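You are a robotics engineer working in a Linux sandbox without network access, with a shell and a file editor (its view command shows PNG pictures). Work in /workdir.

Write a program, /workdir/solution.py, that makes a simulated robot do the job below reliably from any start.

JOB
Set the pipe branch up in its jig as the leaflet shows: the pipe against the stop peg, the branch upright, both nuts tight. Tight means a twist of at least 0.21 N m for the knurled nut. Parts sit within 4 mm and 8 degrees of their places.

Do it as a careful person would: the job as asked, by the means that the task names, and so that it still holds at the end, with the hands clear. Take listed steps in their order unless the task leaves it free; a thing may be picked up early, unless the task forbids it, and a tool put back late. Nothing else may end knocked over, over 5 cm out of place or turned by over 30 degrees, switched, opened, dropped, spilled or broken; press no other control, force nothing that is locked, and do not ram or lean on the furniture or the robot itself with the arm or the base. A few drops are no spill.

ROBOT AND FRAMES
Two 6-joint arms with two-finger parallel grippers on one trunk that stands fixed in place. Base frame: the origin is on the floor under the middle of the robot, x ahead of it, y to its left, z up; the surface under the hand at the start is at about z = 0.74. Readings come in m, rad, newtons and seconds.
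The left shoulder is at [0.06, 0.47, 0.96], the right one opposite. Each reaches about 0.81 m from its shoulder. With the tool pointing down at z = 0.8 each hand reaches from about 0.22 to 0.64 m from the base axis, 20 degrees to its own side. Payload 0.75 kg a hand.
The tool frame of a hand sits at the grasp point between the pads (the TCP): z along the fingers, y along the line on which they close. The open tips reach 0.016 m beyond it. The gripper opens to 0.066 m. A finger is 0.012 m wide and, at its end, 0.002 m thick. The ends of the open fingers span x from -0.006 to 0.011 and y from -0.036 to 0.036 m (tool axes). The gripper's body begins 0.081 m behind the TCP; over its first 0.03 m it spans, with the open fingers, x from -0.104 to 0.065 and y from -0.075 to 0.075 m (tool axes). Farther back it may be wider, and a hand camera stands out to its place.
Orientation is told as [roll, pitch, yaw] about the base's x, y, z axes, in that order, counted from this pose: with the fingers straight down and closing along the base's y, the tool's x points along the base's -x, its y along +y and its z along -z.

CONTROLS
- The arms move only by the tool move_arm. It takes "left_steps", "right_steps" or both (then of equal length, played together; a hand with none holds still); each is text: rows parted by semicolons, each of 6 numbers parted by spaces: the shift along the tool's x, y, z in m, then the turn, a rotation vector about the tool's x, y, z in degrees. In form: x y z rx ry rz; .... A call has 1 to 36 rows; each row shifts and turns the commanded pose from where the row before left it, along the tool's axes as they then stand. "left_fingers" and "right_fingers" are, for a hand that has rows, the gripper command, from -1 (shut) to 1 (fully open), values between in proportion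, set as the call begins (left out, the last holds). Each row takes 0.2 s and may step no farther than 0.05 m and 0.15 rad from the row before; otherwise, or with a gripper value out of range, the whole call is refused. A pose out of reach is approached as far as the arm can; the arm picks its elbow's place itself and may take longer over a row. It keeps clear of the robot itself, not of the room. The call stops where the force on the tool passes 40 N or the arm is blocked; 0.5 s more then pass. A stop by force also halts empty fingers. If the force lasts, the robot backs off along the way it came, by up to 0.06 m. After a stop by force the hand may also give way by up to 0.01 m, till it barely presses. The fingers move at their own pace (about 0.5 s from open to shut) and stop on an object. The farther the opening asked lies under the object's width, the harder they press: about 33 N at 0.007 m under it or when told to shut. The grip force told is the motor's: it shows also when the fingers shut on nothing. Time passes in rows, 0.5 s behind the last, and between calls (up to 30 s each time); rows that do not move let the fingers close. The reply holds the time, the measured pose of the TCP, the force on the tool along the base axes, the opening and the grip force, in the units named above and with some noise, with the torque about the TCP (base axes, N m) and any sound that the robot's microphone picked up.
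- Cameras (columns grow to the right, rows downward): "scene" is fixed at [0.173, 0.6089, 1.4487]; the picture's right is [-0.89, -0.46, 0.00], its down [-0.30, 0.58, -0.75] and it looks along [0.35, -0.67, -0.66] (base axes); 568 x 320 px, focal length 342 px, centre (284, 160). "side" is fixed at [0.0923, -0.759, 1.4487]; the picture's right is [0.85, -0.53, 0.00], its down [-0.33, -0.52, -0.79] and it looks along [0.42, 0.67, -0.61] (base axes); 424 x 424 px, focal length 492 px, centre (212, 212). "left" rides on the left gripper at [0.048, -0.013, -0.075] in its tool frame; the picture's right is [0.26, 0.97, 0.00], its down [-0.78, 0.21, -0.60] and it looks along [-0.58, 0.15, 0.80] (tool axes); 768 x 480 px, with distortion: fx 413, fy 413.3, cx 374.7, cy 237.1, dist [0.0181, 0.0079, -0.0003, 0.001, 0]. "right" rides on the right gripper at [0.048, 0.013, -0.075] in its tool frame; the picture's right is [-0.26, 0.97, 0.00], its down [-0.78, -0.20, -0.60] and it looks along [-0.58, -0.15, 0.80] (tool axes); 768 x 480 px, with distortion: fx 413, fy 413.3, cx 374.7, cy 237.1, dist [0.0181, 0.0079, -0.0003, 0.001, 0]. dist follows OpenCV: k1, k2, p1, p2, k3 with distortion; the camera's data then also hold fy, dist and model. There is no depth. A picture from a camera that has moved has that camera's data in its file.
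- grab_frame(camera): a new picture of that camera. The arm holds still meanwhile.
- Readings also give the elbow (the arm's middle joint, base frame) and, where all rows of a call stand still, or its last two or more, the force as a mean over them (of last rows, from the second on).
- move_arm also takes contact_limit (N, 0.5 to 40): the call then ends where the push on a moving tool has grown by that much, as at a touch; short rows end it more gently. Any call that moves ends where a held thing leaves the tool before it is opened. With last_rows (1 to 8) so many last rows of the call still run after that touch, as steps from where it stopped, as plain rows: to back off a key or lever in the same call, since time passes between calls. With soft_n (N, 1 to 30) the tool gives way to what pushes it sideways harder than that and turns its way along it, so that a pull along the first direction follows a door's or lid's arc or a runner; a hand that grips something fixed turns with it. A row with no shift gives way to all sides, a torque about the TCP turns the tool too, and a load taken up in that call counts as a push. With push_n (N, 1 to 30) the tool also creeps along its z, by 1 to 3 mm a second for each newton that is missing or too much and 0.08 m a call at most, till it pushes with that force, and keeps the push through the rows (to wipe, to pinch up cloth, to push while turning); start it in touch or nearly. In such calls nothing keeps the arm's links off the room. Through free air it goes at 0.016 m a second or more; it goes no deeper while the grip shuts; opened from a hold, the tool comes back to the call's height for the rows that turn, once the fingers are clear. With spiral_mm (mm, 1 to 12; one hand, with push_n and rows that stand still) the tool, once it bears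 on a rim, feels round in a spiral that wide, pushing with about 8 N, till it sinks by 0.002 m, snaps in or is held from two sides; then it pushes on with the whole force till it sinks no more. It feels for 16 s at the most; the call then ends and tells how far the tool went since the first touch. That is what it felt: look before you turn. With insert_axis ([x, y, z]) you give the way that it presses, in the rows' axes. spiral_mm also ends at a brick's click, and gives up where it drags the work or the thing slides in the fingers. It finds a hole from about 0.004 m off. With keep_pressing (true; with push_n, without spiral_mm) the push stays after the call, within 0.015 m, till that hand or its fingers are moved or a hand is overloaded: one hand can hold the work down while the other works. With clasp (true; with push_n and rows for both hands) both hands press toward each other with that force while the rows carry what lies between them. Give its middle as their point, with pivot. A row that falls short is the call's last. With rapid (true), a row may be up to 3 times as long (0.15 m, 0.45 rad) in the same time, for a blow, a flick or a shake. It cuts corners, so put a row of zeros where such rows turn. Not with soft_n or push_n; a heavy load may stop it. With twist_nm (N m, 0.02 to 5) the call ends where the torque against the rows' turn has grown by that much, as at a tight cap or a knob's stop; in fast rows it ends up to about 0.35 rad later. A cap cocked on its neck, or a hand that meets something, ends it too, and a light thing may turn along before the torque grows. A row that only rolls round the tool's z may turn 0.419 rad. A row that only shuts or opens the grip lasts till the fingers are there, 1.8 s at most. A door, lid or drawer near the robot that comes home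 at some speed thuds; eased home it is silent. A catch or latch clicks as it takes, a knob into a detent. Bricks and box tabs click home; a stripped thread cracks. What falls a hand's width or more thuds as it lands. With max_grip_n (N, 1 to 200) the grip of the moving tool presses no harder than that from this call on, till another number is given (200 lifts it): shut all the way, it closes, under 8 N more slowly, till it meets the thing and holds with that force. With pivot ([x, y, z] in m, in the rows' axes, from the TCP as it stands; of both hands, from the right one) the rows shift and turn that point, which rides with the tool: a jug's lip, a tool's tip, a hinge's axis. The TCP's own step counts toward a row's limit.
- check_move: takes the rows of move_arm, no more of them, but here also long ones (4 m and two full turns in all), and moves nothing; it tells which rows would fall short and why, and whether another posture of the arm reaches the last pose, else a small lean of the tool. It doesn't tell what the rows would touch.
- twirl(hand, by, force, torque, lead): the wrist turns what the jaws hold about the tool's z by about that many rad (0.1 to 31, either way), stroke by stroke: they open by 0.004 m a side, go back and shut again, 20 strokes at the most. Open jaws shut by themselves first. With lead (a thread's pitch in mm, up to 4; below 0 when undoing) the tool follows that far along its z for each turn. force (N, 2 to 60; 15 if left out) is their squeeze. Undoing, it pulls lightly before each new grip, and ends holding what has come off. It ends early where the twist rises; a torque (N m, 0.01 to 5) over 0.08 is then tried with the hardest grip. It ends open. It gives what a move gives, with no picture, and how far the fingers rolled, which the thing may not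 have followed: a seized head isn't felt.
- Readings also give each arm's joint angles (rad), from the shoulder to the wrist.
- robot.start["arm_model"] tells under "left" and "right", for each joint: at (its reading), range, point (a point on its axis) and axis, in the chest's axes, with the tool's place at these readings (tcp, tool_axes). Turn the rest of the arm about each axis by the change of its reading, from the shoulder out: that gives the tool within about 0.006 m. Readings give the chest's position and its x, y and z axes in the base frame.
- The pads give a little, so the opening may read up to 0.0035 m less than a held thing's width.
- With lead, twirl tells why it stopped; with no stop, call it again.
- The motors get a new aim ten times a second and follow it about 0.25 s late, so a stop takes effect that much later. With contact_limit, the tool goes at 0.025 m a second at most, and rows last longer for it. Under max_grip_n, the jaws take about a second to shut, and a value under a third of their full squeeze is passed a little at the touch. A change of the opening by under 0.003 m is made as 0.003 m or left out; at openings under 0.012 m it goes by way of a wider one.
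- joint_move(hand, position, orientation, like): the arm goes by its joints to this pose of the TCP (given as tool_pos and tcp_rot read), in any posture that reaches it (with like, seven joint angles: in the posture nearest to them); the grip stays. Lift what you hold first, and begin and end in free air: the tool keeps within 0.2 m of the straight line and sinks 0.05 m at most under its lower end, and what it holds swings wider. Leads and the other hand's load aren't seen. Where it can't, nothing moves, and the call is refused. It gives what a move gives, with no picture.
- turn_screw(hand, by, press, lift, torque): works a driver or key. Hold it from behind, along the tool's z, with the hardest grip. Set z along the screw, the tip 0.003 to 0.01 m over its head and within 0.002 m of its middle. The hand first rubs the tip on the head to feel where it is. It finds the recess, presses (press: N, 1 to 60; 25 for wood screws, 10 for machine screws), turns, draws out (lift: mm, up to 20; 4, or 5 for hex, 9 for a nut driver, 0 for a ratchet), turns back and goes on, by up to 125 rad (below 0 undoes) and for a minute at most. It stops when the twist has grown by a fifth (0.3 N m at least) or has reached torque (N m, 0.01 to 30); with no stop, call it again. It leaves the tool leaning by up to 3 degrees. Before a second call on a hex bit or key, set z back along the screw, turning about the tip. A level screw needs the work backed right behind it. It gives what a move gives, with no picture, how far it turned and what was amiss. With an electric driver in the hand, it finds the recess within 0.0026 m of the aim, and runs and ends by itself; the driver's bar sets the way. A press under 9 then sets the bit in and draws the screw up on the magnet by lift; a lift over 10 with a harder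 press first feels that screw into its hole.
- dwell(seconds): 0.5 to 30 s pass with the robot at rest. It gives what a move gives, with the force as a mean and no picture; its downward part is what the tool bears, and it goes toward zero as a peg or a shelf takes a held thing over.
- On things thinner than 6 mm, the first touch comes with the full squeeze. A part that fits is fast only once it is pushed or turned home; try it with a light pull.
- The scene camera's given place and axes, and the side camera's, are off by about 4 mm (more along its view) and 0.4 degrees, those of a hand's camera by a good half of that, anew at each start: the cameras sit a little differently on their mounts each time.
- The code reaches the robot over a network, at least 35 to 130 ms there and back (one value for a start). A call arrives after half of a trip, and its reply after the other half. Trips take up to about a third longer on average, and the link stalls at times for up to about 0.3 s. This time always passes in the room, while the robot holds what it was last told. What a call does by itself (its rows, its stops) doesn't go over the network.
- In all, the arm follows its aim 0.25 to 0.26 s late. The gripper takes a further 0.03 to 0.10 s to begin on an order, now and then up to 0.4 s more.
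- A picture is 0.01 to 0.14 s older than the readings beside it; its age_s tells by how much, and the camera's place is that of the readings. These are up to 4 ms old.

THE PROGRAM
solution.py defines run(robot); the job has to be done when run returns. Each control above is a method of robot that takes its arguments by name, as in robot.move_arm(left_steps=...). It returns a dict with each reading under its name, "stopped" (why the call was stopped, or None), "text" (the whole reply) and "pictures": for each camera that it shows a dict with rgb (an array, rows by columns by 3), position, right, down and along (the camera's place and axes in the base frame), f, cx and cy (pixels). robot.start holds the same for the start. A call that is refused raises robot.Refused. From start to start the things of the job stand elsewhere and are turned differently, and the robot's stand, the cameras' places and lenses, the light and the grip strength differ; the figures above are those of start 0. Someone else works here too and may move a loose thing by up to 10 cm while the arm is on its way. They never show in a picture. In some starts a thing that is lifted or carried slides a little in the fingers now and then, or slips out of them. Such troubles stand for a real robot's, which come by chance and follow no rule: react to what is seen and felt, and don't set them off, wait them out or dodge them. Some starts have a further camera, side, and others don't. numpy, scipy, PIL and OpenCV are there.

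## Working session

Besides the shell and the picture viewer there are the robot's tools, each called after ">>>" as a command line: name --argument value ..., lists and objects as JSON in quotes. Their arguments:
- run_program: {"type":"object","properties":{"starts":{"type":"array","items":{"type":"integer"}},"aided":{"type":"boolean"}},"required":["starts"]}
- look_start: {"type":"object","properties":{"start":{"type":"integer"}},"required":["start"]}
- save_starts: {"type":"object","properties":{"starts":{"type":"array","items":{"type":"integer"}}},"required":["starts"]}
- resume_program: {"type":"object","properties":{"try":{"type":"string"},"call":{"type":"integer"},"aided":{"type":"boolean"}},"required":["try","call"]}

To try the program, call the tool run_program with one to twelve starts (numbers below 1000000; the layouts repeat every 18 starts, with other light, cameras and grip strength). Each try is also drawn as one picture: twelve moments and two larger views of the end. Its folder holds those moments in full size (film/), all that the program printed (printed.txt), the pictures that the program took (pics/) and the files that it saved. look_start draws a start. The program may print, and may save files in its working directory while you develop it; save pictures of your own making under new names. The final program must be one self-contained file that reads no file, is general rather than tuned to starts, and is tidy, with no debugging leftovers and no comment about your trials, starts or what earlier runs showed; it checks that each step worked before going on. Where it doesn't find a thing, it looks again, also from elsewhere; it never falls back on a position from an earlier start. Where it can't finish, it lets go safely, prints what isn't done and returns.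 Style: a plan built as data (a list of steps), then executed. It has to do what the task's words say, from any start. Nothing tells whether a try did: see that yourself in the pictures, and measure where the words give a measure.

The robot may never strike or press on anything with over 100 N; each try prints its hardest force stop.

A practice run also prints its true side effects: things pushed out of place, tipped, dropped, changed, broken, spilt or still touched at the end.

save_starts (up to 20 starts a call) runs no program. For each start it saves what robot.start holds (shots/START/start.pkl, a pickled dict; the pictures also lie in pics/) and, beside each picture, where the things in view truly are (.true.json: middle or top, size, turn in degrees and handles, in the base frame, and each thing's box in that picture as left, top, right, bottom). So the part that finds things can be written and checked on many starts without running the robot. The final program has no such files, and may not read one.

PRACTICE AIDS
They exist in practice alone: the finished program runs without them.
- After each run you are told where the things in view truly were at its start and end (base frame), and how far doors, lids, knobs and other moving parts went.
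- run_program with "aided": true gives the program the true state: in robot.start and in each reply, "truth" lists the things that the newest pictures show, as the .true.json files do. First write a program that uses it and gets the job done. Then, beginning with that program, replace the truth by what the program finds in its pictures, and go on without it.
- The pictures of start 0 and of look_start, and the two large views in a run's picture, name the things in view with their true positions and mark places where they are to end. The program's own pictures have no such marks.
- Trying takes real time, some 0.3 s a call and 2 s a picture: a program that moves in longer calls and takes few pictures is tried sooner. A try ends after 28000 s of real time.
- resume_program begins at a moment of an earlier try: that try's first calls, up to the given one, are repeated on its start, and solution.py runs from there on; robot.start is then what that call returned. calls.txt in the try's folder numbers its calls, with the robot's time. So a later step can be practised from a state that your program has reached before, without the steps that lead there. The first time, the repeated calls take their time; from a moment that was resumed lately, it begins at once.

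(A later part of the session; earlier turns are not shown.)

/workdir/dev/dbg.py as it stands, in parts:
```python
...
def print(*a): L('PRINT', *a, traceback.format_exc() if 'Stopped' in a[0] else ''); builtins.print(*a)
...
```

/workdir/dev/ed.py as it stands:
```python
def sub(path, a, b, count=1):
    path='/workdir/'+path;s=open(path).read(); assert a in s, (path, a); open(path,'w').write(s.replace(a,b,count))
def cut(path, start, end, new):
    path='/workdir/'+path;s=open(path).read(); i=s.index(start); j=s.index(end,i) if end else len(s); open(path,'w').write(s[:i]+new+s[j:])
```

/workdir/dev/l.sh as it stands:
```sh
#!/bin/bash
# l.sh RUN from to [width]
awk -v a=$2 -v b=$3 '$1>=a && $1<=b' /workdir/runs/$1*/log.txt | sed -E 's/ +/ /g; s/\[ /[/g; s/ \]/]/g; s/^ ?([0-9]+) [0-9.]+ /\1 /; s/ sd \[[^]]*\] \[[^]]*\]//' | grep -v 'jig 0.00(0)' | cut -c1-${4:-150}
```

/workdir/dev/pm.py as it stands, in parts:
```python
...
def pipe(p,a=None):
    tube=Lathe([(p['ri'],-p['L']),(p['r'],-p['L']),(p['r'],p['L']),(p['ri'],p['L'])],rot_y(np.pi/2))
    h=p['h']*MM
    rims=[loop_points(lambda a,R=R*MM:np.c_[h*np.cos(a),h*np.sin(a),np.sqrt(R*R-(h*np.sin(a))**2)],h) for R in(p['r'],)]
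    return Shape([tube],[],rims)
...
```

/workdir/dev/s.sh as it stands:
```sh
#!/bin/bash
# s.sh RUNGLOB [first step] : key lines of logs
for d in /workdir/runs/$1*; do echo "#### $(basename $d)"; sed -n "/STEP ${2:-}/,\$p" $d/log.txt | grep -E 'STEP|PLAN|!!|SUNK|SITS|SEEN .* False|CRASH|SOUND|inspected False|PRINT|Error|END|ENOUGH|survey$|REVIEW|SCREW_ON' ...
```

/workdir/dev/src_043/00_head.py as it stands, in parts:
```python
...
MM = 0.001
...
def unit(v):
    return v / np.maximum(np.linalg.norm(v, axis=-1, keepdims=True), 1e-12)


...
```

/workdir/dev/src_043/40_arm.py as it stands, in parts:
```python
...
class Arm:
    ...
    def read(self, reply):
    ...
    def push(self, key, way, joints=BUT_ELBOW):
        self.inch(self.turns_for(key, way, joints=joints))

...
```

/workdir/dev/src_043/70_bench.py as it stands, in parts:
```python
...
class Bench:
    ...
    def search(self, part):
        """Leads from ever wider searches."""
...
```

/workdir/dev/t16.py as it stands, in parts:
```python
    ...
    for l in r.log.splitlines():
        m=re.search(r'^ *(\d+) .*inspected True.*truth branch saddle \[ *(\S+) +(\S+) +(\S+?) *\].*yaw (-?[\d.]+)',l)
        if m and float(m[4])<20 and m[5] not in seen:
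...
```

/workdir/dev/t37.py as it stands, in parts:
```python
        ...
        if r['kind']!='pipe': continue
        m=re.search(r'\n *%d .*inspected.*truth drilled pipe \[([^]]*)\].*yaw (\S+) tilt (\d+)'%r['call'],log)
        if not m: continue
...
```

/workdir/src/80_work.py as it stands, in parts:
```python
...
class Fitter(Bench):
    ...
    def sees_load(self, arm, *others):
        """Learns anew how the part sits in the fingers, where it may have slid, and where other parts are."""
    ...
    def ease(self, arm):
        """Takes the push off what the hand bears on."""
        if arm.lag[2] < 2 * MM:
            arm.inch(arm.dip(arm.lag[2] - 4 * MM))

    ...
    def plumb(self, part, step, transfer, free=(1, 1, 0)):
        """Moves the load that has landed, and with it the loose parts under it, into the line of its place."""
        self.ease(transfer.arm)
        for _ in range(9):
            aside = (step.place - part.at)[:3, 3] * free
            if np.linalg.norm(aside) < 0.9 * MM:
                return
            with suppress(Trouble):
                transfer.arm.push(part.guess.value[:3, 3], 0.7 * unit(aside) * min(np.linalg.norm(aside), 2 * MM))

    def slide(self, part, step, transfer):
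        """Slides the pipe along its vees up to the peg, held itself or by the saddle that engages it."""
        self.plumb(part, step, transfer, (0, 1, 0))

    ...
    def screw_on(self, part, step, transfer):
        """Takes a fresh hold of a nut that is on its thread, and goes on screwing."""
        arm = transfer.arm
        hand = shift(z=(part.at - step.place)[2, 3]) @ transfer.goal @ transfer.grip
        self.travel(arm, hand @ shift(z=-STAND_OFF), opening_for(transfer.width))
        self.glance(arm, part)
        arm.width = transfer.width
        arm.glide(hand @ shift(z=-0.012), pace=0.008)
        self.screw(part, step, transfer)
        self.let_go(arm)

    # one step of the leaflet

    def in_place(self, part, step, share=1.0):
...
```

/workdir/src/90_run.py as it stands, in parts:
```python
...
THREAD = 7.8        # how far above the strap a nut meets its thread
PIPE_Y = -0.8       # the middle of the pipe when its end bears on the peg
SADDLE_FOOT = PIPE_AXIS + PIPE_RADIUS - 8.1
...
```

>>> run_program --starts '[131,100,134,143,110,111,114]' --aided true

```text
start 131: the program ran to its end; ended at 485 s after 264 calls; force stops 0; side effects: none; picture: runs/044_start131/film.png
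truly, at the start (base frame, m): vee block middle [0.32, 0.022, 0.757], turned -1.0 degrees; clamp strap middle [0.714, -0.251, 0.745], turned -94.0 degrees; vee block middle [0.405, 0.036, 0.757], turned 174.0 degrees; clamp strap middle [0.555, -0.311, 0.745], turned 27.0 degrees; drilled pipe middle [0.459, -0.285, 0.767], turned -10.0 degrees; stop peg middle [0.641, 0.269, 0.771], turned 131.0 degrees; branch saddle middle [0.313, 0.221, 0.755], turned 92.0 degrees; short branch pipe middle [0.546, 0.273, 0.77], turned 128.0 degrees; pipe flange middle [0.472, 0.383, 0.749], turned 149.0 degrees; knurled nut middle [0.407, 0.176, 0.748], turned -159.0 degrees; knurled nut middle [0.597, 0.27, 0.748], turned 94.0 degrees
truly, at the end (base frame, m): vee block middle [0.521, 0.138, 0.773], turned 90.0 degrees; clamp strap middle [0.714, -0.251, 0.745], turned -94.0 degrees; vee block middle [0.521, -0.058, 0.773], turned 90.0 degrees; clamp strap middle [0.555, -0.311, 0.745], turned 27.0 degrees; drilled pipe middle [0.521, 0.038, 0.798], turned 90.0 degrees; stop peg middle [0.521, -0.089, 0.773], turned 124.0 degrees; branch saddle middle [0.521, 0.038, 0.826], turned -89.0 degrees; short branch pipe middle [0.546, 0.273, 0.77], turned 128.0 degrees; pipe flange middle [0.472, 0.383, 0.749], turned 149.0 degrees; knurled nut middle [0.407, 0.176, 0.748], turned -159.0 degrees; knurled nut middle [0.597, 0.27, 0.748], turned 94.0 degrees; leaflet middle [0.831, 0.054, 0.873], turned -79.0 degrees; scrap tray middle [0.531, -0.5, 0.754], turned -90.0 degrees

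start 100: the program ran to its end; ended at 557 s after 314 calls; force stops 0; side effects: none; picture: runs/044_start100/film.png
truly, at the start (base frame, m): vee block middle [0.33, -0.11, 0.757], turned 53.0 degrees; clamp strap middle [0.669, -0.294, 0.745], turned -170.0 degrees; vee block middle [0.304, -0.32, 0.757], turned -170.0 degrees; clamp strap middle [0.57, -0.449, 0.745], turned -101.0 degrees; drilled pipe middle [0.58, -0.35, 0.767], turned -87.0 degrees; stop peg middle [0.582, 0.258, 0.771], turned -36.0 degrees; branch saddle middle [0.317, 0.269, 0.755], turned -109.0 degrees; short branch pipe middle [0.656, 0.162, 0.77], turned 156.0 degrees; pipe flange middle [0.479, 0.257, 0.749], turned 33.0 degrees; knurled nut middle [0.343, 0.065, 0.748], turned 130.0 degrees; knurled nut middle [0.519, 0.36, 0.748], turned 132.0 degrees
truly, at the end (base frame, m): vee block middle [0.521, -0.108, 0.773], turned -90.0 degrees; clamp strap middle [0.669, -0.294, 0.745], turned -170.0 degrees; vee block middle [0.521, 0.088, 0.773], turned 90.0 degrees; clamp strap middle [0.57, -0.449, 0.745], turned -101.0 degrees; drilled pipe middle [0.521, -0.011, 0.798], turned -90.0 degrees; stop peg middle [0.521, -0.139, 0.773], turned -34.0 degrees; branch saddle middle [0.521, -0.012, 0.826], turned 90.0 degrees; short branch pipe middle [0.656, 0.162, 0.77], turned 156.0 degrees; pipe flange middle [0.479, 0.257, 0.749], turned 33.0 degrees; knurled nut middle [0.343, 0.065, 0.748], turned 130.0 degrees; knurled nut middle [0.519, 0.36, 0.748], turned 132.0 degrees; leaflet middle [0.799, 0.028, 0.873], turned -94.0 degrees; scrap tray middle [0.531, -0.55, 0.754], turned -90.0 degrees

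start 134: the program ran to its end; ended at 505 s after 311 calls; force stops 0; side effects: none; picture: runs/044_start134/film.png
truly, at the start (base frame, m): vee block middle [0.682, -0.307, 0.757], turned -173.0 degrees; clamp strap middle [0.341, -0.168, 0.745], turned -88.0 degrees; vee block middle [0.348, -0.049, 0.757], turned 145.0 degrees; clamp strap middle [0.755, -0.335, 0.745], turned -5.0 degrees; drilled pipe middle [0.495, -0.364, 0.764], turned 19.0 degrees; stop peg middle [0.546, 0.215, 0.771], turned -43.0 degrees; branch saddle middle [0.397, 0.226, 0.755], turned -29.0 degrees; short branch pipe middle [0.505, 0.281, 0.77], turned 56.0 degrees; pipe flange middle [0.575, 0.373, 0.749], turned 116.0 degrees; knurled nut middle [0.327, 0.066, 0.748], turned -97.0 degrees; knurled nut middle [0.49, 0.36, 0.748], turned 43.0 degrees; square tube leg middle [0.515, 0.49, 0.795], turned -90.0 degrees
truly, at the end (base frame, m): vee block middle [0.521, -0.108, 0.773], turned -90.0 degrees; clamp strap middle [0.341, -0.168, 0.745], turned -88.0 degrees; vee block middle [0.521, 0.088, 0.773], turned 90.0 degrees; clamp strap middle [0.755, -0.335, 0.745], turned -5.0 degrees; drilled pipe middle [0.521, -0.012, 0.798], turned -90.0 degrees; stop peg middle [0.521, -0.14, 0.773], turned -40.0 degrees; branch saddle middle [0.521, -0.013, 0.826], turned -90.0 degrees; short branch pipe middle [0.505, 0.281, 0.77], turned 56.0 degrees; pipe flange middle [0.575, 0.373, 0.749], turned 116.0 degrees; knurled nut middle [0.327, 0.066, 0.748], turned -97.0 degrees; knurled nut middle [0.49, 0.36, 0.748], turned 43.0 degrees; leaflet middle [0.834, -0.018, 0.873], turned -95.0 degrees

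start 143: the program ran to its end; ended at 625 s after 376 calls; force stops 0; side effects: none; picture: runs/044_start143/film.png
truly, at the start (base frame, m): vee block middle [0.325, -0.047, 0.757], turned 164.0 degrees; clamp strap middle [0.574, -0.338, 0.745], turned 15.0 degrees; vee block middle [0.523, -0.166, 0.757], turned -76.0 degrees; clamp strap middle [0.308, -0.2, 0.745], turned 135.0 degrees; drilled pipe middle [0.437, -0.244, 0.764], turned 0.0 degrees; stop peg middle [0.617, 0.385, 0.771], turned -80.0 degrees; branch saddle middle [0.356, 0.297, 0.755], turned 98.0 degrees; short branch pipe middle [0.517, 0.258, 0.77], turned 67.0 degrees; pipe flange middle [0.5, 0.326, 0.749], turned -173.0 degrees; knurled nut middle [0.356, 0.161, 0.748], turned -9.0 degrees; knurled nut middle [0.457, 0.249, 0.748], turned -104.0 degrees
truly, at the end (base frame, m): vee block middle [0.471, 0.138, 0.773], turned -90.0 degrees; clamp strap middle [0.574, -0.338, 0.745], turned 15.0 degrees; vee block middle [0.471, -0.058, 0.773], turned -90.0 degrees; clamp strap middle [0.308, -0.2, 0.745], turned 135.0 degrees; drilled pipe middle [0.471, 0.038, 0.798], turned -90.0 degrees; stop peg middle [0.472, -0.09, 0.773], turned -79.0 degrees; branch saddle middle [0.471, 0.038, 0.826], turned 91.0 degrees; short branch pipe middle [0.517, 0.258, 0.77], turned 67.0 degrees; pipe flange middle [0.5, 0.326, 0.749], turned -173.0 degrees; knurled nut middle [0.356, 0.161, 0.748], turned -9.0 degrees; knurled nut middle [0.457, 0.249, 0.748], turned -104.0 degrees; leaflet middle [0.737, 0.0, 0.873], turned -76.0 degrees; scrap tray middle [0.481, -0.5, 0.754], turned -90.0 degrees

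start 110: the program ran to its end; ended at 510 s after 298 calls; force stops 0; side effects: none; picture: runs/044_start110/film.png
truly, at the start (base frame, m): vee block middle [0.392, -0.4, 0.757], turned 162.0 degrees; clamp strap middle [0.427, -0.316, 0.745], turned -91.0 degrees; vee block middle [0.566, -0.351, 0.757], turned 152.0 degrees; clamp strap middle [0.576, -0.238, 0.745], turned 92.0 degrees; drilled pipe middle [0.486, -0.325, 0.774], turned -90.0 degrees; stop peg middle [0.608, 0.263, 0.771], turned -173.0 degrees; branch saddle middle [0.409, 0.002, 0.755], turned -28.0 degrees; short branch pipe middle [0.678, 0.207, 0.77], turned 10.0 degrees; pipe flange middle [0.331, 0.214, 0.749], turned 2.0 degrees; knurled nut middle [0.552, 0.238, 0.748], turned 58.0 degrees; knurled nut middle [0.58, 0.338, 0.748], turned 41.0 degrees; square tube leg middle [0.395, 0.795, 0.795], turned -90.0 degrees; square tube leg middle [0.395, 0.885, 0.795], turned -90.0 degrees; cross rib middle [0.57, 0.666, 0.769], turned 0.0 degrees; short apron middle [0.57, 0.632, 0.769], turned 0.0 degrees; square tube leg middle [0.515, 0.49, 0.795], turned -90.0 degrees
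truly, at the end (base frame, m): vee block middle [0.521, 0.088, 0.773], turned -90.0 degrees; clamp strap middle [0.427, -0.316, 0.745], turned -91.0 degrees; vee block middle [0.521, -0.108, 0.773], turned 90.0 degrees; clamp strap middle [0.576, -0.238, 0.745], turned 92.0 degrees; drilled pipe middle [0.521, -0.01, 0.798], turned 90.0 degrees; stop peg middle [0.521, -0.139, 0.773], turned 113.0 degrees; branch saddle middle [0.521, -0.009, 0.826], turned -90.0 degrees; short branch pipe middle [0.678, 0.207, 0.77], turned 10.0 degrees; pipe flange middle [0.331, 0.214, 0.749], turned 2.0 degrees; knurled nut middle [0.552, 0.238, 0.748], turned 58.0 degrees; knurled nut middle [0.58, 0.338, 0.748], turned 41.0 degrees; leaflet middle [0.803, -0.057, 0.873], turned -92.0 degrees; square tube leg middle [0.515, 0.49, 0.795], turned -90.0 degrees

start 111: the program ran to its end; ended at 501 s after 279 calls; force stops 0; side effects: none; picture: runs/044_start111/film.png
truly, at the start (base frame, m): vee block middle [0.376, -0.185, 0.757], turned -84.0 degrees; clamp strap middle [0.345, -0.061, 0.745], turned -152.0 degrees; vee block middle [0.688, -0.276, 0.757], turned -105.0 degrees; clamp strap middle [0.549, -0.205, 0.745], turned -116.0 degrees; drilled pipe middle [0.486, -0.325, 0.774], turned -90.0 degrees; stop peg middle [0.589, 0.177, 0.771], turned 38.0 degrees; branch saddle middle [0.67, 0.157, 0.755], turned 113.0 degrees; short branch pipe middle [0.537, 0.222, 0.77], turned 113.0 degrees; pipe flange middle [0.394, 0.072, 0.749], turned -162.0 degrees; knurled nut middle [0.335, 0.191, 0.748], turned 147.0 degrees; knurled nut middle [0.546, 0.297, 0.748], turned 138.0 degrees
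truly, at the end (base frame, m): vee block middle [0.521, 0.088, 0.773], turned 90.0 degrees; clamp strap middle [0.345, -0.061, 0.745], turned -152.0 degrees; vee block middle [0.521, -0.108, 0.773], turned -90.0 degrees; clamp strap middle [0.549, -0.205, 0.745], turned -116.0 degrees; drilled pipe middle [0.521, -0.012, 0.798], turned -90.0 degrees; stop peg middle [0.521, -0.14, 0.773], turned 34.0 degrees; branch saddle middle [0.521, -0.012, 0.826], turned 90.0 degrees; short branch pipe middle [0.537, 0.222, 0.77], turned 113.0 degrees; pipe flange middle [0.394, 0.072, 0.749], turned -162.0 degrees; knurled nut middle [0.335, 0.191, 0.748], turned 147.0 degrees; knurled nut middle [0.546, 0.297, 0.748], turned 138.0 degrees; leaflet middle [0.812, 0.024, 0.873], turned -92.0 degrees

start 114: the program ran to its end; ended at 552 s after 329 calls; force stops 0; side effects: none; picture: runs/044_start114/film.png
truly, at the start (base frame, m): vee block middle [0.424, -0.202, 0.757], turned -101.0 degrees; clamp strap middle [0.667, -0.277, 0.745], turned 60.0 degrees; vee block middle [0.398, -0.052, 0.757], turned 118.0 degrees; clamp strap middle [0.616, -0.361, 0.745], turned 68.0 degrees; drilled pipe middle [0.44, -0.422, 0.762], turned 91.0 degrees; stop peg middle [0.556, 0.192, 0.771], turned -25.0 degrees; branch saddle middle [0.654, 0.151, 0.755], turned -167.0 degrees; short branch pipe middle [0.495, 0.227, 0.77], turned 47.0 degrees; pipe flange middle [0.398, 0.078, 0.749], turned 82.0 degrees; knurled nut middle [0.329, 0.047, 0.748], turned 135.0 degrees; knurled nut middle [0.52, 0.316, 0.748], turned 11.0 degrees
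truly, at the end (base frame, m): vee block middle [0.521, -0.108, 0.773], turned -90.0 degrees; clamp strap middle [0.667, -0.277, 0.745], turned 60.0 degrees; vee block middle [0.521, 0.088, 0.773], turned 90.0 degrees; clamp strap middle [0.616, -0.361, 0.745], turned 68.0 degrees; drilled pipe middle [0.521, -0.011, 0.798], turned -90.0 degrees; stop peg middle [0.521, -0.139, 0.773], turned -11.0 degrees; branch saddle middle [0.521, -0.011, 0.826], turned 90.0 degrees; short branch pipe middle [0.495, 0.227, 0.77], turned 47.0 degrees; pipe flange middle [0.398, 0.078, 0.749], turned 82.0 degrees; knurled nut middle [0.329, 0.047, 0.748], turned 135.0 degrees; knurled nut middle [0.52, 0.316, 0.748], turned 11.0 degrees; leaflet middle [0.827, 0.056, 0.873], turned -85.0 degrees
```

```bash
cd /workdir && for s in 131 100 134 143 110 111 114; do echo "$s: $(grep -E 'SITS.*(drilled|saddle)' runs/044_start$s/log.txt | sed -E 's/.*SITS (\w+) \[([^]]*)\].*truth ([a-z ]*) \[([^]]*)\].*/\1 \2 T \4/; s/ +/ /g' | awk '{printf "%s est(%s,%s) T(%s,%s) | ", substr($1,1,1),$2,$3,$6,$7}')"; done; for s in 134 111; do echo == $s;  dev/l.sh 044_start$s 0 2000 250 | sed -n '/STEP 4/,/STEP 5/p' | sed -n '/SINK/,$p' | grep -E '\] pipe|load|inch|crept|SUNK|SINK|SITS|LET_GO|hover|fingers|stir|PLUMB' | sed -E 's/\(.*\)>\([^)]*\)//; s/step \[[^]]*\] \[[^]]*\]//; s/ err \[[^]]*\]//; s/truth branch saddle/T/; s/tilt[0-9]+ roll-?[0-9]+ //' | cut -c1-120 | tail -10; done; dev/s.sh 044_start143 | cut -c1-110 | head -40
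```

```text
131: T est(0.,-0.8) T(0.,-1.) | T est(0.7,-2.3) T(0.,-2.) | 
100: T est(-0.2,0.1) T(0.,-0.) | T est(0.8,-1.8) T(0.,-2.) | 
134: T est(0.2,-1.) T(0.,-1.) | T est(0.6,-2.8) T(0.,-3.) | 
143: T est(-0.1,-2.4) T(0.,-3.) | T est(-0.1,-2.) T(0.,-2.) | 
110: T est(0.1,-1.3) T(0.,-1.) | T est(0.8,1.) T(0.,1.) | 
111: T est(0.2,-0.6) T(0.,-1.) | T est(0.4,-2.4) T(0.,-2.) | 
114: T est(-0.1,-0.2) T(0.,-1.) | T est(0.2,-1.6) T(0.,-1.) | 
== 134
300 inch  [3.7 -3.3 95.2] lag [-3.6 -8.2 8.8] F [0.8 4.2 1.6] w 33.1
301 inch  [2.3 -3.8 92.5] lag [-3.1 -8.2 7.2] F [-2.8 5.8 7.7] w 33.1
301 SUNK [-0.2 0.5 1.9] Fz 7.7
302 load True [1.8 -2.4 73.] h-90.0 l0.3 | T [1. -3. 88.] yaw -90.0 tilt 0
302 PLUMB
303 inch  [2.3 -4. 92.4] lag [-3. -7.1 7.4] F [-3.1 5.8 8.8] w 33.1
304 inch  [2.9 -3.3 92.4] lag [-2.8 -6.4 7.5] F [-3. 7. 7.] w 33.1
304 LET_GO
305 fingers 0.06 grip 0.1 -> [3.3 -3.5 92.6] lag [-3.4 -6.8 7.5] F [2.6 -2. 0.7] w 60.1
311 SITS True [0.6 -2.8 70.8] h-90.0 l0.5 | T [0. -3. 86.] yaw -90.0 tilt 0
== 111
268 inch  [0.5 -1.9 88.8] lag [1.9 -1.9 7.2] F [-0.9 1.7 2.2] w 33.4
269 inch  [0.6 -1.9 88.4] lag [2.1 -1.6 5.2] F [-1.6 -0.2 3.1] w 33.4
270 inch  [1.1 -2.4 88.9] lag [1.9 -1.2 3.2] F [-2.8 1.9 5.9] w 33.4
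270 SUNK [0. -1.8 -0.5] Fz 5.9
271 load True [0.5 -1.7 70.9] h90.2 l0.1 | T [1. -2. 86.] yaw 90.0 tilt 0
271 PLUMB
272 inch  [1.2 -2.5 88.7] lag [1.6 -0.3 3.4] F [-0.7 1.7 5.5] w 33.4
272 LET_GO
273 fingers 0.06 grip 0.1 -> [0.6 -0.4 83.2] lag [2.2 -1.9 8.4] F [-3.4 2.7 0.3] w 60.4
279 SITS True [0.4 -2.4 70.6] h90.2 l0.0 | T [0. -2. 86.] yaw 90.0 tilt 0
#### 044_start143
33 STEP 0 right vee block
38 PLAN right final c2.5 w24 [36.1 -209.2 14.3] tilt15 roll0 > [-17. -98. 31.] tilt15 roll0
65 SUNK [0.3 0.3 0.7] Fz 6.4
70 SITS True [-0.5 -98.3 16.2] h179.9 l0.5 T[0. -98. 33.] yaw -90.0 tilt 0
70 STEP 1 left vee block
74 PLAN left final c2.1 w24 [-140.6 -70.6 14.2] tilt15 roll0 > [-17. 98. 31.] tilt15 roll0
102 SUNK [-0.7 0.2 0.1] Fz 6.1
107 SITS True [-0.3 98.2 15.9] h-0.1 l0.3 T[0. 98. 33.] yaw -90.0 tilt 0
107 STEP 2 stop peg
111 PLAN left final c2.7 w16 [146.3 343.9 51.6] tilt37 roll-0 > [0. -128.6 54. ] tilt38 roll0
123 !! glide: the left arm was stopped: stopped in row 9 (left hand): the held thing left the tool
131 PLAN left final c2.7 w16 [144.4 343.5 51.8] tilt37 roll0 > [-0. -128.6 54. ] tilt38 roll0
143 !! glide: the left arm was stopped: stopped in row 9 (left hand): the held thing left the tool
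151 PLAN left final c2.7 w16 [143.2 343.3 51.8] tilt37 roll-0 > [-0. -128.6 54. ] tilt38 roll0
184 SUNK [-0.6 -1.2 -1.5] Fz 6.2
189 SITS True [0.3 -128.7 1.3] h15.2 l0.9 T[0. -129. 33.] yaw -75.0 tilt 0
189 STEP 3 pipe
194 PLAN right final c12.5 w42 [-21.4 -284. 23.3] tilt18 roll10 > [-0. -12.8 57.9] tilt18 roll10
231 SUNK [0.2 3.9 6.3] Fz 9.6
235 !! insert: the right arm cannot lift its load
261 SUNK [6.5 8. 36.8] Fz 6.6
269 PLAN left final c10.9 w42 [-0.1 4.9 57.8] tilt18 roll10 > [0. -0.8 57.9] tilt18 roll10
294 SUNK [-0.1 -0.4 0.1] Fz 8.0
304 SITS True [-0.1 -2.4 58.2] h-90.0 l0.3 T[0. -3. 58.] yaw -90.0 tilt 0
304 STEP 4 saddle
312 PLAN left final c0.5 w34 [-115.7 256.6 18.7] tilt8 roll-0 > [-0.2 -3.1 89.5] tilt8 roll0
336 SUNK [0.5 -1.1 8. ] Fz 13.1
349 SUNK [0.3 -1. 8. ] Fz 7.2
364 SUNK [-0.3 1.1 0.2] Fz 10.2
376 SITS True [-0.1 -2. 70.5] h90.1 l0.1 T[0. -2. 86.] yaw 91.0 tilt 0
376 ENOUGH
 376  625.0  real 660 s, cpu 115 s
```

```bash
cd /workdir && cat > dev/t42.py <<'EOF'
"""t42.py RUNPREFIX… : plumbing outcomes"""
import re,sys,glob,numpy as np
def v(s): return np.array(s.split(),float)
def f(a): return '(%s)'%','.join('%.1f'%x for x in a)
for pre in sys.argv[2:]:
  for d in sorted(glob.glob('/workdir/runs/'+pre+'*')):
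    L=open(d+'/log.txt').read().splitlines();o=[];step=None
    for i,l in enumerate(L):
        m=re.search(r'STEP (\d+)',l)
        if m: step=m.group(1)
        if l.rstrip().endswith('PLUMB') and step in sys.argv[1].split(','):
            load=[x for x in L[i-8:i] if ' load ' in x][-1]
            a=v(re.search(r'load \w+ \[(.*?)\]',load).group(1))[:2]
            j=next(k for k in range(i,len(L)) if 'LET_GO' in L[k])
            n=sum('inch' in x for x in L[i:j])
            k=next(k for k in range(j,len(L)) if ' fingers ' in L[k])
            h0=v(re.search(r'\[(.*?)\]',[x for x in L[:k] if 'inch' in x][-1]).group(1));h1=v(re.search(r'\[(.*?)\]',L[k]).group(1))
            s=next((x for x in L[k:] if 'SITS' in x),None)
            e=v(re.search(r'SITS \w+ \[(.*?)\]',s).group(1))[:2];t=re.search(r'truth [a-z ]*\[(.*?)\]',s)
            o.append('%s n%d spring%s > %s T%s'%(f(a),n,f((h1-h0)[:2]),f(e),'(%d,%d)'%tuple(v(t.group(1))[:2].round()) if t else ''))
    print(d.split('start')[-1],' | '.join(o))
EOF
python dev/t42.py 9,10 043 039; dev/l.sh 044_start143 215 236 200 | grep -E 'load|inch|hover|crept|SUNK|!!|glide' | sed -E 's/\(.*\)>\([^)]*\)//; s/ err \[[^]]*\]//; s/truth drilled pipe/T/' | cut -c1-130 | tail -22
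```

```text
118 (1.3,-1.6) n5 spring(-2.2,0.2) > (0.1,-1.0) T(0,-1) | (2.5,1.1) n5 spring(-3.0,-3.2) > (0.4,0.3) T(0,0)
120 (0.9,-2.2) n6 spring(-4.9,-3.1) > (-0.4,-0.4) T(1,-1) | (1.4,-2.8) n4 spring(-1.7,0.6) > (0.8,-1.5) T(1,-2)
123 (0.9,-2.3) n3 spring(-0.2,0.6) > (0.3,-2.1) T(1,-2) | (3.8,-3.3) n6 spring(-2.0,1.8) > (0.6,-1.9) T(0,-2)
126 (1.4,-0.7) n7 spring(-0.6,1.2) > (0.3,-0.2) T(1,0) | (2.7,-1.1) n5 spring(-1.3,2.0) > (0.9,-0.4) T(1,-1)
130 (-0.1,-0.9) n0 spring(-0.2,-0.3) > (-0.2,-0.7) T(0,-1) | (2.1,-1.3) n8 spring(0.0,0.0) > (0.5,-1.1) T(1,-1)
131 (-0.3,-2.6) n4 spring(-2.0,1.4) > (-0.2,-2.1) T(1,-3) | (3.0,-3.7) n5 spring(-2.2,1.9) > (1.5,-2.2) T(2,-3)
134 (2.4,-2.8) n6 spring(0.6,1.3) > (-0.1,-1.2) T(1,-2) | (3.7,-2.9) n5 spring(-0.2,0.6) > (0.5,-2.0) T(1,-2)
143 (0.1,-1.5) n0 spring(-0.3,-0.1) > (-0.0,-1.6) T(1,-2) | (2.2,-2.9) n3 spring(-1.2,1.9) > (0.5,-1.7) T(1,-2)
55 (1.0,-1.6) n1 spring(-1.8,0.4) > (0.3,-1.0) T(1,-1) | (3.6,-2.4) n6 spring(-1.4,1.8) > (0.2,-1.4) T(1,-1)
56 (1.5,-2.7) n3 spring(-0.4,-0.3) > (-0.7,-0.9) T(0,-1) | (3.0,-2.6) n5 spring(-0.5,-0.1) > (1.2,-1.8) T(1,-1)
57 (1.7,-0.3) n9 spring(-4.0,-1.2) > (-0.6,-0.1) T(0,-1) | (2.6,0.6) n4 spring(-3.2,-2.7) > (-0.1,-0.7) T(0,0)
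58 (0.0,0.0) n3 spring(-1.2,0.0) > (0.2,-0.2) T(0,0) | (-0.2,-0.5) n0 spring(-1.3,0.3) > (-0.3,-0.7) T(0,-1)
59 (1.5,-1.2) n7 spring(-3.1,-2.4) > (-0.4,-0.3) T(1,-1) | (1.6,-0.9) n2 spring(-2.0,1.8) > (1.2,-1.0) T(1,-1)
60 (2.2,-3.4) n9 spring(-0.9,0.5) > (-1.4,-0.4) T(0,-2) | (3.0,-2.7) n5 spring(0.1,-0.1) > (1.0,-1.7) T(1,-2)
61 (1.0,-3.2) n10 spring(0.2,-0.5) > (1.0,-2.8) T(2,-3) | (4.2,-4.3) n7 spring(-2.2,3.6) > (0.4,-1.7) T(1,-2)
62 (1.6,-2.5) n3 spring(-0.3,-0.4) > (0.1,-1.3) T(1,-2) | (2.7,-3.1) n5 spring(-0.4,-0.5) > (0.5,-2.3) T(1,-3)
63 (1.5,-2.0) n1 spring(0.2,1.8) > (0.2,-1.1) T(2,-2) | (4.3,-2.3) n3 spring(-0.3,0.8) > (0.6,-1.5) T(1,-2)
217 inch  [-1.8 -8.2 61.3] tilt26 roll9 lag [22.3 -13.9 14.8] F [-6. 6.9 -0.7] w 43.0
218 inch  [-2.4 -8. 61.3] tilt26 roll9 lag [25.4 -16.4 14.6] F [-6.5 8.8 -0.9] w 43.0
219 inch  [-1.1 -8.5 61.4] tilt27 roll9 lag [28.3 -19.2 14.5] F [-5.7 12.3 1.4] w 42.9
220 inch  [-1.3 -8.3 61.5] tilt27 roll9 lag [30.6 -21.5 14.4] F [-8.1 9.8 0.4] w 42.9
221 inch  [-1.7 -8. 61.9] tilt27 roll9 lag [33. -23.9 14.1] F [-9.6 12. 1.3] w 42.9
222 inch  [0.7 -8.7 61.8] tilt27 roll9 lag [34. -26.5 14.] F [-5.1 17.1 3.8] w 42.9
223 inch  [0.8 -8.6 63.1] tilt27 roll9 lag [34.5 -28.8 10.8] F [-8.7 16. 2.1] w 42.9
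224 inch  [0.1 -9. 61.8] tilt27 roll9 lag [35.4 -30.9 6.8] F [-6.5 17.4 1.8] w 43.0
225 inch  [-0. -9.5 61.6] tilt26 roll9 lag [36.4 -32.7 3.8] F [-8.6 17.1 1.3] w 43.0
226 inch  [0.5 -9.5 62.1] tilt26 roll9 lag [37.3 -34.6 1.] F [-7.7 18.5 2.9] w 43.0
226 crept 2.2 7.3
227 inch  [0.5 -9.5 62.1] tilt26 roll9 lag [37.7 -36.1 -1.2] F [-9.5 14.7 3.6] w 43.0
228 inch  [-0.3 -8.9 62.] tilt26 roll9 lag [38.2 -37.7 -3.3] F [-11.5 14.8 4.2] w 43.0
229 inch  [0.2 -8.6 62.7] tilt26 roll9 lag [39.2 -39.6 -5.4] F [-9.7 16.1 5.1] w 43.0
230 inch  [1. -8.5 62.4] tilt26 roll9 lag [39.2 -42.1 -7.5] F [-6.9 20.7 9.6] w 42.9
231 load True [0.2 3.1 64.2] h-89.5 l0.4 | T [0. 2. 64.] yaw -90.0 tilt 0
231 SUNK [0.2 3.9 6.3] Fz 9.6
232 load True [0.3 3. 64.1] h-89.4 l0.5 | T [0. 2. 64.] yaw -89.0 tilt 0
233 glide to [0.8 -8.6 75.5] tilt26 roll9 -> [0.7 -11.2 68.3] tilt25 roll9 lag [10.9 10. 63.7] F [2.3 3.5 -8.6] w 43.0
234 glide to [0.8 -8.6 75.5] tilt26 roll9 -> [0.9 -10.6 67.7] tilt26 roll9 lag [7.6 9.3 58.6] F [9.5 9.9 -8.4] w 43.0
235 glide to [0.8 -8.6 75.5] tilt26 roll9 -> [0.3 -10.9 66.9] tilt26 roll9 lag [7.1 10.6 60.3] F [7.7 8.8 -8.4] w 43.0
235 !! insert: the right arm cannot lift its load
```

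```bash
cd /workdir && sed -n '/def glide/,/def inch/p' src/40_arm.py; dev/l.sh 044_start143 194 216 200 | grep -E 'load|inch|hover|crept|SUNK|!!|glide|fingers' | sed -E 's/\(.*\)>\([^)]*\)//; s/ err \[[^]]*\]//; s/truth drilled pipe/T/' | cut -c1-125 | tail -14
```

```text
    def glide(self, goal, pace=0.015):
        """Takes the hand straight to a pose."""
        start = self.hand
        step = step_of(inverse(start) @ goal)
        count = int(max(np.linalg.norm(step[:3]) / 0.004, np.linalg.norm(step[3:]) / 0.03)) + 1
        hands = np.array([start @ nudge(step * (k + 1) / count) for k in range(count)])
        self.move(self.paced(self.joints_for(hands), pace))

    def lift(self, height, pace=0.01):
        goal = shift(z=height) @ self.hand
        for _ in range(3):
            self.glide(goal, pace)
            if (goal - self.hand)[2, 3] < 0.35 * height:
                return
        raise Trouble(f"the {self.name} arm cannot lift its load")

    def circle(self, hand, axis, first, last, fingers, pace=0.015, **options):
        """Sets the fingers, then takes a pose of the hand round an upright axis from one angle to another."""
        angles = np.linspace(first, last, int(abs(last - first) / 0.04) + 2)[1:]
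        path = self.paced(self.joints_for(np.array([about(axis, angle) @ hand for angle in angles])), pace)
        return self.send(np.vstack([self.command, self.command, path]), fingers, **options)

    def hover(self, goal, height, aside=np.zeros(3)):
        """Takes the hand so far above and aside of a nearby pose that it can get there without the elbow."""
        joints = self.joints_for(goal) - self.dip(height) + self.turns_for(PINCH[:3, 3], aside)
        try:
            stopped = self.order(self.commands_for([joints])[-1])
        except self.robot.Refused:
            stopped = self.send(self.paced([joints], 0.01))
        self.check(stopped)

    # small moves, of a point key that is given in the hand's frame

    def slope(self, key):
        """How the point shifts and the hand turns in the world for a small turn of each joint."""
        return adjoint(pose(self.hand[:3, :3]) @ shift(*-key)) @ self.jacobian(self.joints + self.offsets.value)

    def turns_for(self, key, way, twist=np.zeros(3), joints=BUT_ELBOW):
        """The turns of some joints that shift the point that way, and twist the hand as far as they can."""
        weights, turns = np.repeat([1, 0.03], 3), np.zeros(6)
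        turns[joints] = np.linalg.lstsq(weights[:, None] * self.slope(key)[:, joints], weights * np.r_[way, twist])[0]
        return turns

    def dip(self, depth):
        """The turn of the shoulder that lowers the hand so far."""
        return np.eye(6)[1] * depth / np.hypot(*(self.told[:3, 3] - self.shoulder)[:2])

    def miss(self, goal, key, twisting=False):
        """How far the hand is aside of a pose and above it, and the turns that would leave only a dip to it.

        Unless twisting, they mend no more of the hand's attitude than a heading that has strayed.
        """
        hand = self.hand
        twist = step_of(goal @ inverse(hand))[3:]
        if not twisting:
            twist = (twist - np.clip(twist, -0.7 * DEG, 0.7 * DEG)) * UP
        turns = self.turns_for(key, carry(goal, key) - carry(hand, key), twist)
        height, turns[1] = turns[1] / self.dip(1)[1], 0
        return np.linalg.norm(self.slope(key)[:2] @ turns), height, turns

    def inch(self, turns):
203 inch  [-22.3 -283.8 22.2] tilt18 roll10 lag [4.1 1. 5.] F [-3.2 -0.6 0.7] w 55.7
203 crept 0.8 -1.9
204 fingers 0 grip 23.3 -> [-22.4 -283.5 22.3] tilt18 roll10 lag [4.1 0.8 5.] F [1.2 0. 6.2] w 43.0
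205 glide to [-22.4 -283.5 62.3] tilt18 roll10 -> [-20.9 -284.4 63.6] tilt18 roll10 lag [11. 5.1 30.7] F [0.3 -0.2 -7.3] w 43
206 load True [-32.2 -284.9 64.] h-1.6 l9.2 | T [-32. -285. 64.] yaw -2.0 tilt 10
208 load True [-1. 2.1 83.6] h-89.8 l1.0 | T [-1. 1. 84.] yaw -90.0 tilt 1
209 hover 12 over [0.5 -12.5 54.5] tilt26 roll9 -> [1.5 -5.2 64.3] tilt27 roll10 lag [2.6 4.6 14.] F [1.5 1.7 -3.5] w 43.0 mi
210 load True [1.3 6.2 66.1] h-90.1 l1.5 | T [1. 5. 66.] yaw -90.0 tilt 1
211 inch  [-0.1 -7.8 61.3] tilt27 roll10 lag [5.3 1.5 16.2] F [1.3 2.4 -2.8] w 43.0
212 inch  [-1.4 -8.5 61.2] tilt26 roll9 lag [7.4 -0.6 15.5] F [-0.7 0.2 -0.8] w 43.0
213 inch  [-1.8 -8.3 60.6] tilt26 roll9 lag [10.3 -2.8 15.4] F [-4. 1.5 -0.5] w 43.0
214 inch  [-1.8 -8.1 61.2] tilt26 roll9 lag [13.2 -5.4 15.1] F [-0.5 5.6 1.5] w 43.0
215 inch  [-2.3 -7.4 61.4] tilt27 roll9 lag [16.3 -8.2 14.9] F [-7.3 1.3 0.9] w 43.0
216 inch  [-1.5 -8. 61.5] tilt27 roll9 lag [19.5 -11.2 15.] F [-3.7 9.3 1.1] w 43.0
```

```bash
cd /workdir && sed -n '/def stir/,$p' src/40_arm.py; for d in runs/04[234]_* runs/039_*; do python - "$d" <<'EOF'
import re,sys,numpy as np
d=sys.argv[1];t=open(d+'/log.txt').read()
m=re.search(r'STEP 3 pipe(.*?)STEP 4',t,re.S).group(1)
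plans=re.findall(r'PLAN (\w+) (\w+) c[\d.]+ w\d+ .*? > \[\s*(\S+)\s+(\S+).*?tilt(\d+) roll(-?\d+)',m)
h=re.findall(r'hover 12 over \[.*?\] tilt(\d+)',m)
lag=max(np.hypot(*np.array(x.split(),float)[:2]) for x in re.findall(r'inch .*? lag \[(.*?)\]',m))
print(d[5:8],d.split('start')[1],';'.join('%s y%.0f t%s r%s'%(p[0][0],float(p[3]),p[4],p[5]) for p in plans),'-> t'+','.join(h),'lag%.0f'%lag,end=' || ')
EOF
done | fold -w 4000
```

```text
    def stir(self, key, radius):
        """Takes the command once round a level circle, and back to its middle."""
        angles = np.linspace(0, 2.5 * np.pi, 21)[1:]
        reach = radius * np.minimum(np.minimum(np.arange(1, 21), np.arange(19, -1, -1)) / 3, 1)
        self.move([self.command + self.turns_for(key, carry(rot_z(a), (r, 0, 0))) for r, a in zip(reach, angles)])

    def creep(self, goal, key, within, above=0.0):
        """Lines the hand up over a pose and lowers it till it is so far above, in small steps."""
        free_lag = self.lag
        for count in range(16):
            aside, height, turns = self.miss(goal, key, count < 2)
            height -= above
            held_back = np.hypot(*(self.lag - free_lag)[:2]) > 8 * MM
            if (aside < within or held_back) and height < within + 0.3 * above + 0.4 * MM:
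                return
            if (np.r_[np.abs(self.force[:2]), self.force[2]] > BLOCKED).any():
                raise Trouble(f"something is in the way of the {self.name} hand")
            on_line = aside < 2 * within + 0.25 * height
            depth = np.clip(0.7 * height + 0.3 * MM, 0, 6 * MM) * on_line
            self.lower(depth, 0.85 * turns * (aside > 0.7 * within))
042 100 r y-1 t18 r10 -> t17 lag6 || 042 108 r y-1 t15 r0 -> t13 lag6 || 042 112 r y-1 t30 r20 -> t30 lag12 || 042 113 r y-13 t25 r20 -> t26 lag13 || 042 115 r y-1 t8 r0 -> t6 lag6 || 042 116 r y-13 t21 r20;r y-1 t33 r30 -> t32 lag8 || 042 125 r y-13 t18 r10 -> t17 lag13 || 042 46 r y-1 t18 r10 -> t16 lag7 || 043 118 r y-1 t18 r10 -> t15 lag6 || 043 120 r y9 t31 r30;r y-1 t30 r20 -> t31,29 lag9 || 043 123 r y-1 t22 r0 -> t22 lag6 || 043 126 r y-1 t15 r0 -> t14 lag7 || 043 130 r y-1 t36 r20 -> t35 lag6 || 043 131 r y-13 t25 r20 -> t25 lag13 || 043 134 r y-13 t21 r20 -> t21 lag8 || 043 143 r y-13 t18 r10 -> t17 lag13 || 044 100 r y-1 t18 r10 -> t17 lag13 || 044 110 r y11 t25 r10 -> t24 lag6 || 044 111 r y-1 t18 r10 -> t17 lag12 || 044 114 r y-1 t21 r20;r y11 t25 r20 -> t26 lag8 || 044 131 r y-13 t25 r20 -> t25 lag13 || 044 134 r y-13 t21 r20 -> t22 lag8 || 044 143 r y-13 t18 r10;l y-1 t18 r10 -> t26,17 lag58 || 039 55 r y-1 t25 r10 -> t24 lag7 || 039 56 r y11 t25 r10 -> t24 lag7 || 039 57 r y-1 t18 r10 -> t17 lag8 || 039 58 r y-1 t31 r10 -> t30 lag33 || 039 59 r y-13 t25 r10 -> t24 lag46 || 039 60 r y-1 t21 r20;r y11 t33 r30;r y-1 t25 r10 -> t23 lag8 || 039 61 r y-1 t15 r0 -> t15 lag6 || 039 62 r y-13 t18 r10 -> t18 lag11 || 039 63 r y-1 t18 r10 -> t16 lag13 || 
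```

```bash
cd /workdir/dev && export OMP_NUM_THREADS=1 && python - <<'EOF'
from ed import *
sub('src/90_run.py','PIPE_Y = -0.8 ','PIPE_Y = -0.6 ')
cut('src/80_work.py','''        self.ease(transfer.arm)
        for _ in range(9):''','''    def slide(''','''        arm = transfer.arm
        self.ease(arm)
        for _ in range(9):
            aside = (step.place - part.at)[:3, 3] * free
            if np.linalg.norm(aside) < 0.6 * MM:
                return
            with suppress(Trouble):
                arm.push(part.guess.value[:3, 3], 0.7 * unit(aside) * np.clip(np.linalg.norm(aside), MM, 2 * MM))
            self.sees_load(arm)

''')
EOF
cd /workdir; sed -n '/def plumb/,/def screw/p' src/80_work.py; python dev/mk.py dev/dbg.py
```

```text
    def plumb(self, part, step, transfer, free=(1, 1, 0)):
        """Moves the load that has landed, and with it the loose parts under it, into the line of its place."""
        arm = transfer.arm
        self.ease(arm)
        for _ in range(9):
            aside = (step.place - part.at)[:3, 3] * free
            if np.linalg.norm(aside) < 0.6 * MM:
                return
            with suppress(Trouble):
                arm.push(part.guess.value[:3, 3], 0.7 * unit(aside) * np.clip(np.linalg.norm(aside), MM, 2 * MM))
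            self.sees_load(arm)

    def slide(self, part, step, transfer):
        """Slides the pipe along its vees up to the peg, held itself or by the saddle that engages it."""
        self.plumb(part, step, transfer, (0, 1, 0))

    def screw(self, part, step, transfer):
2476 lines
```

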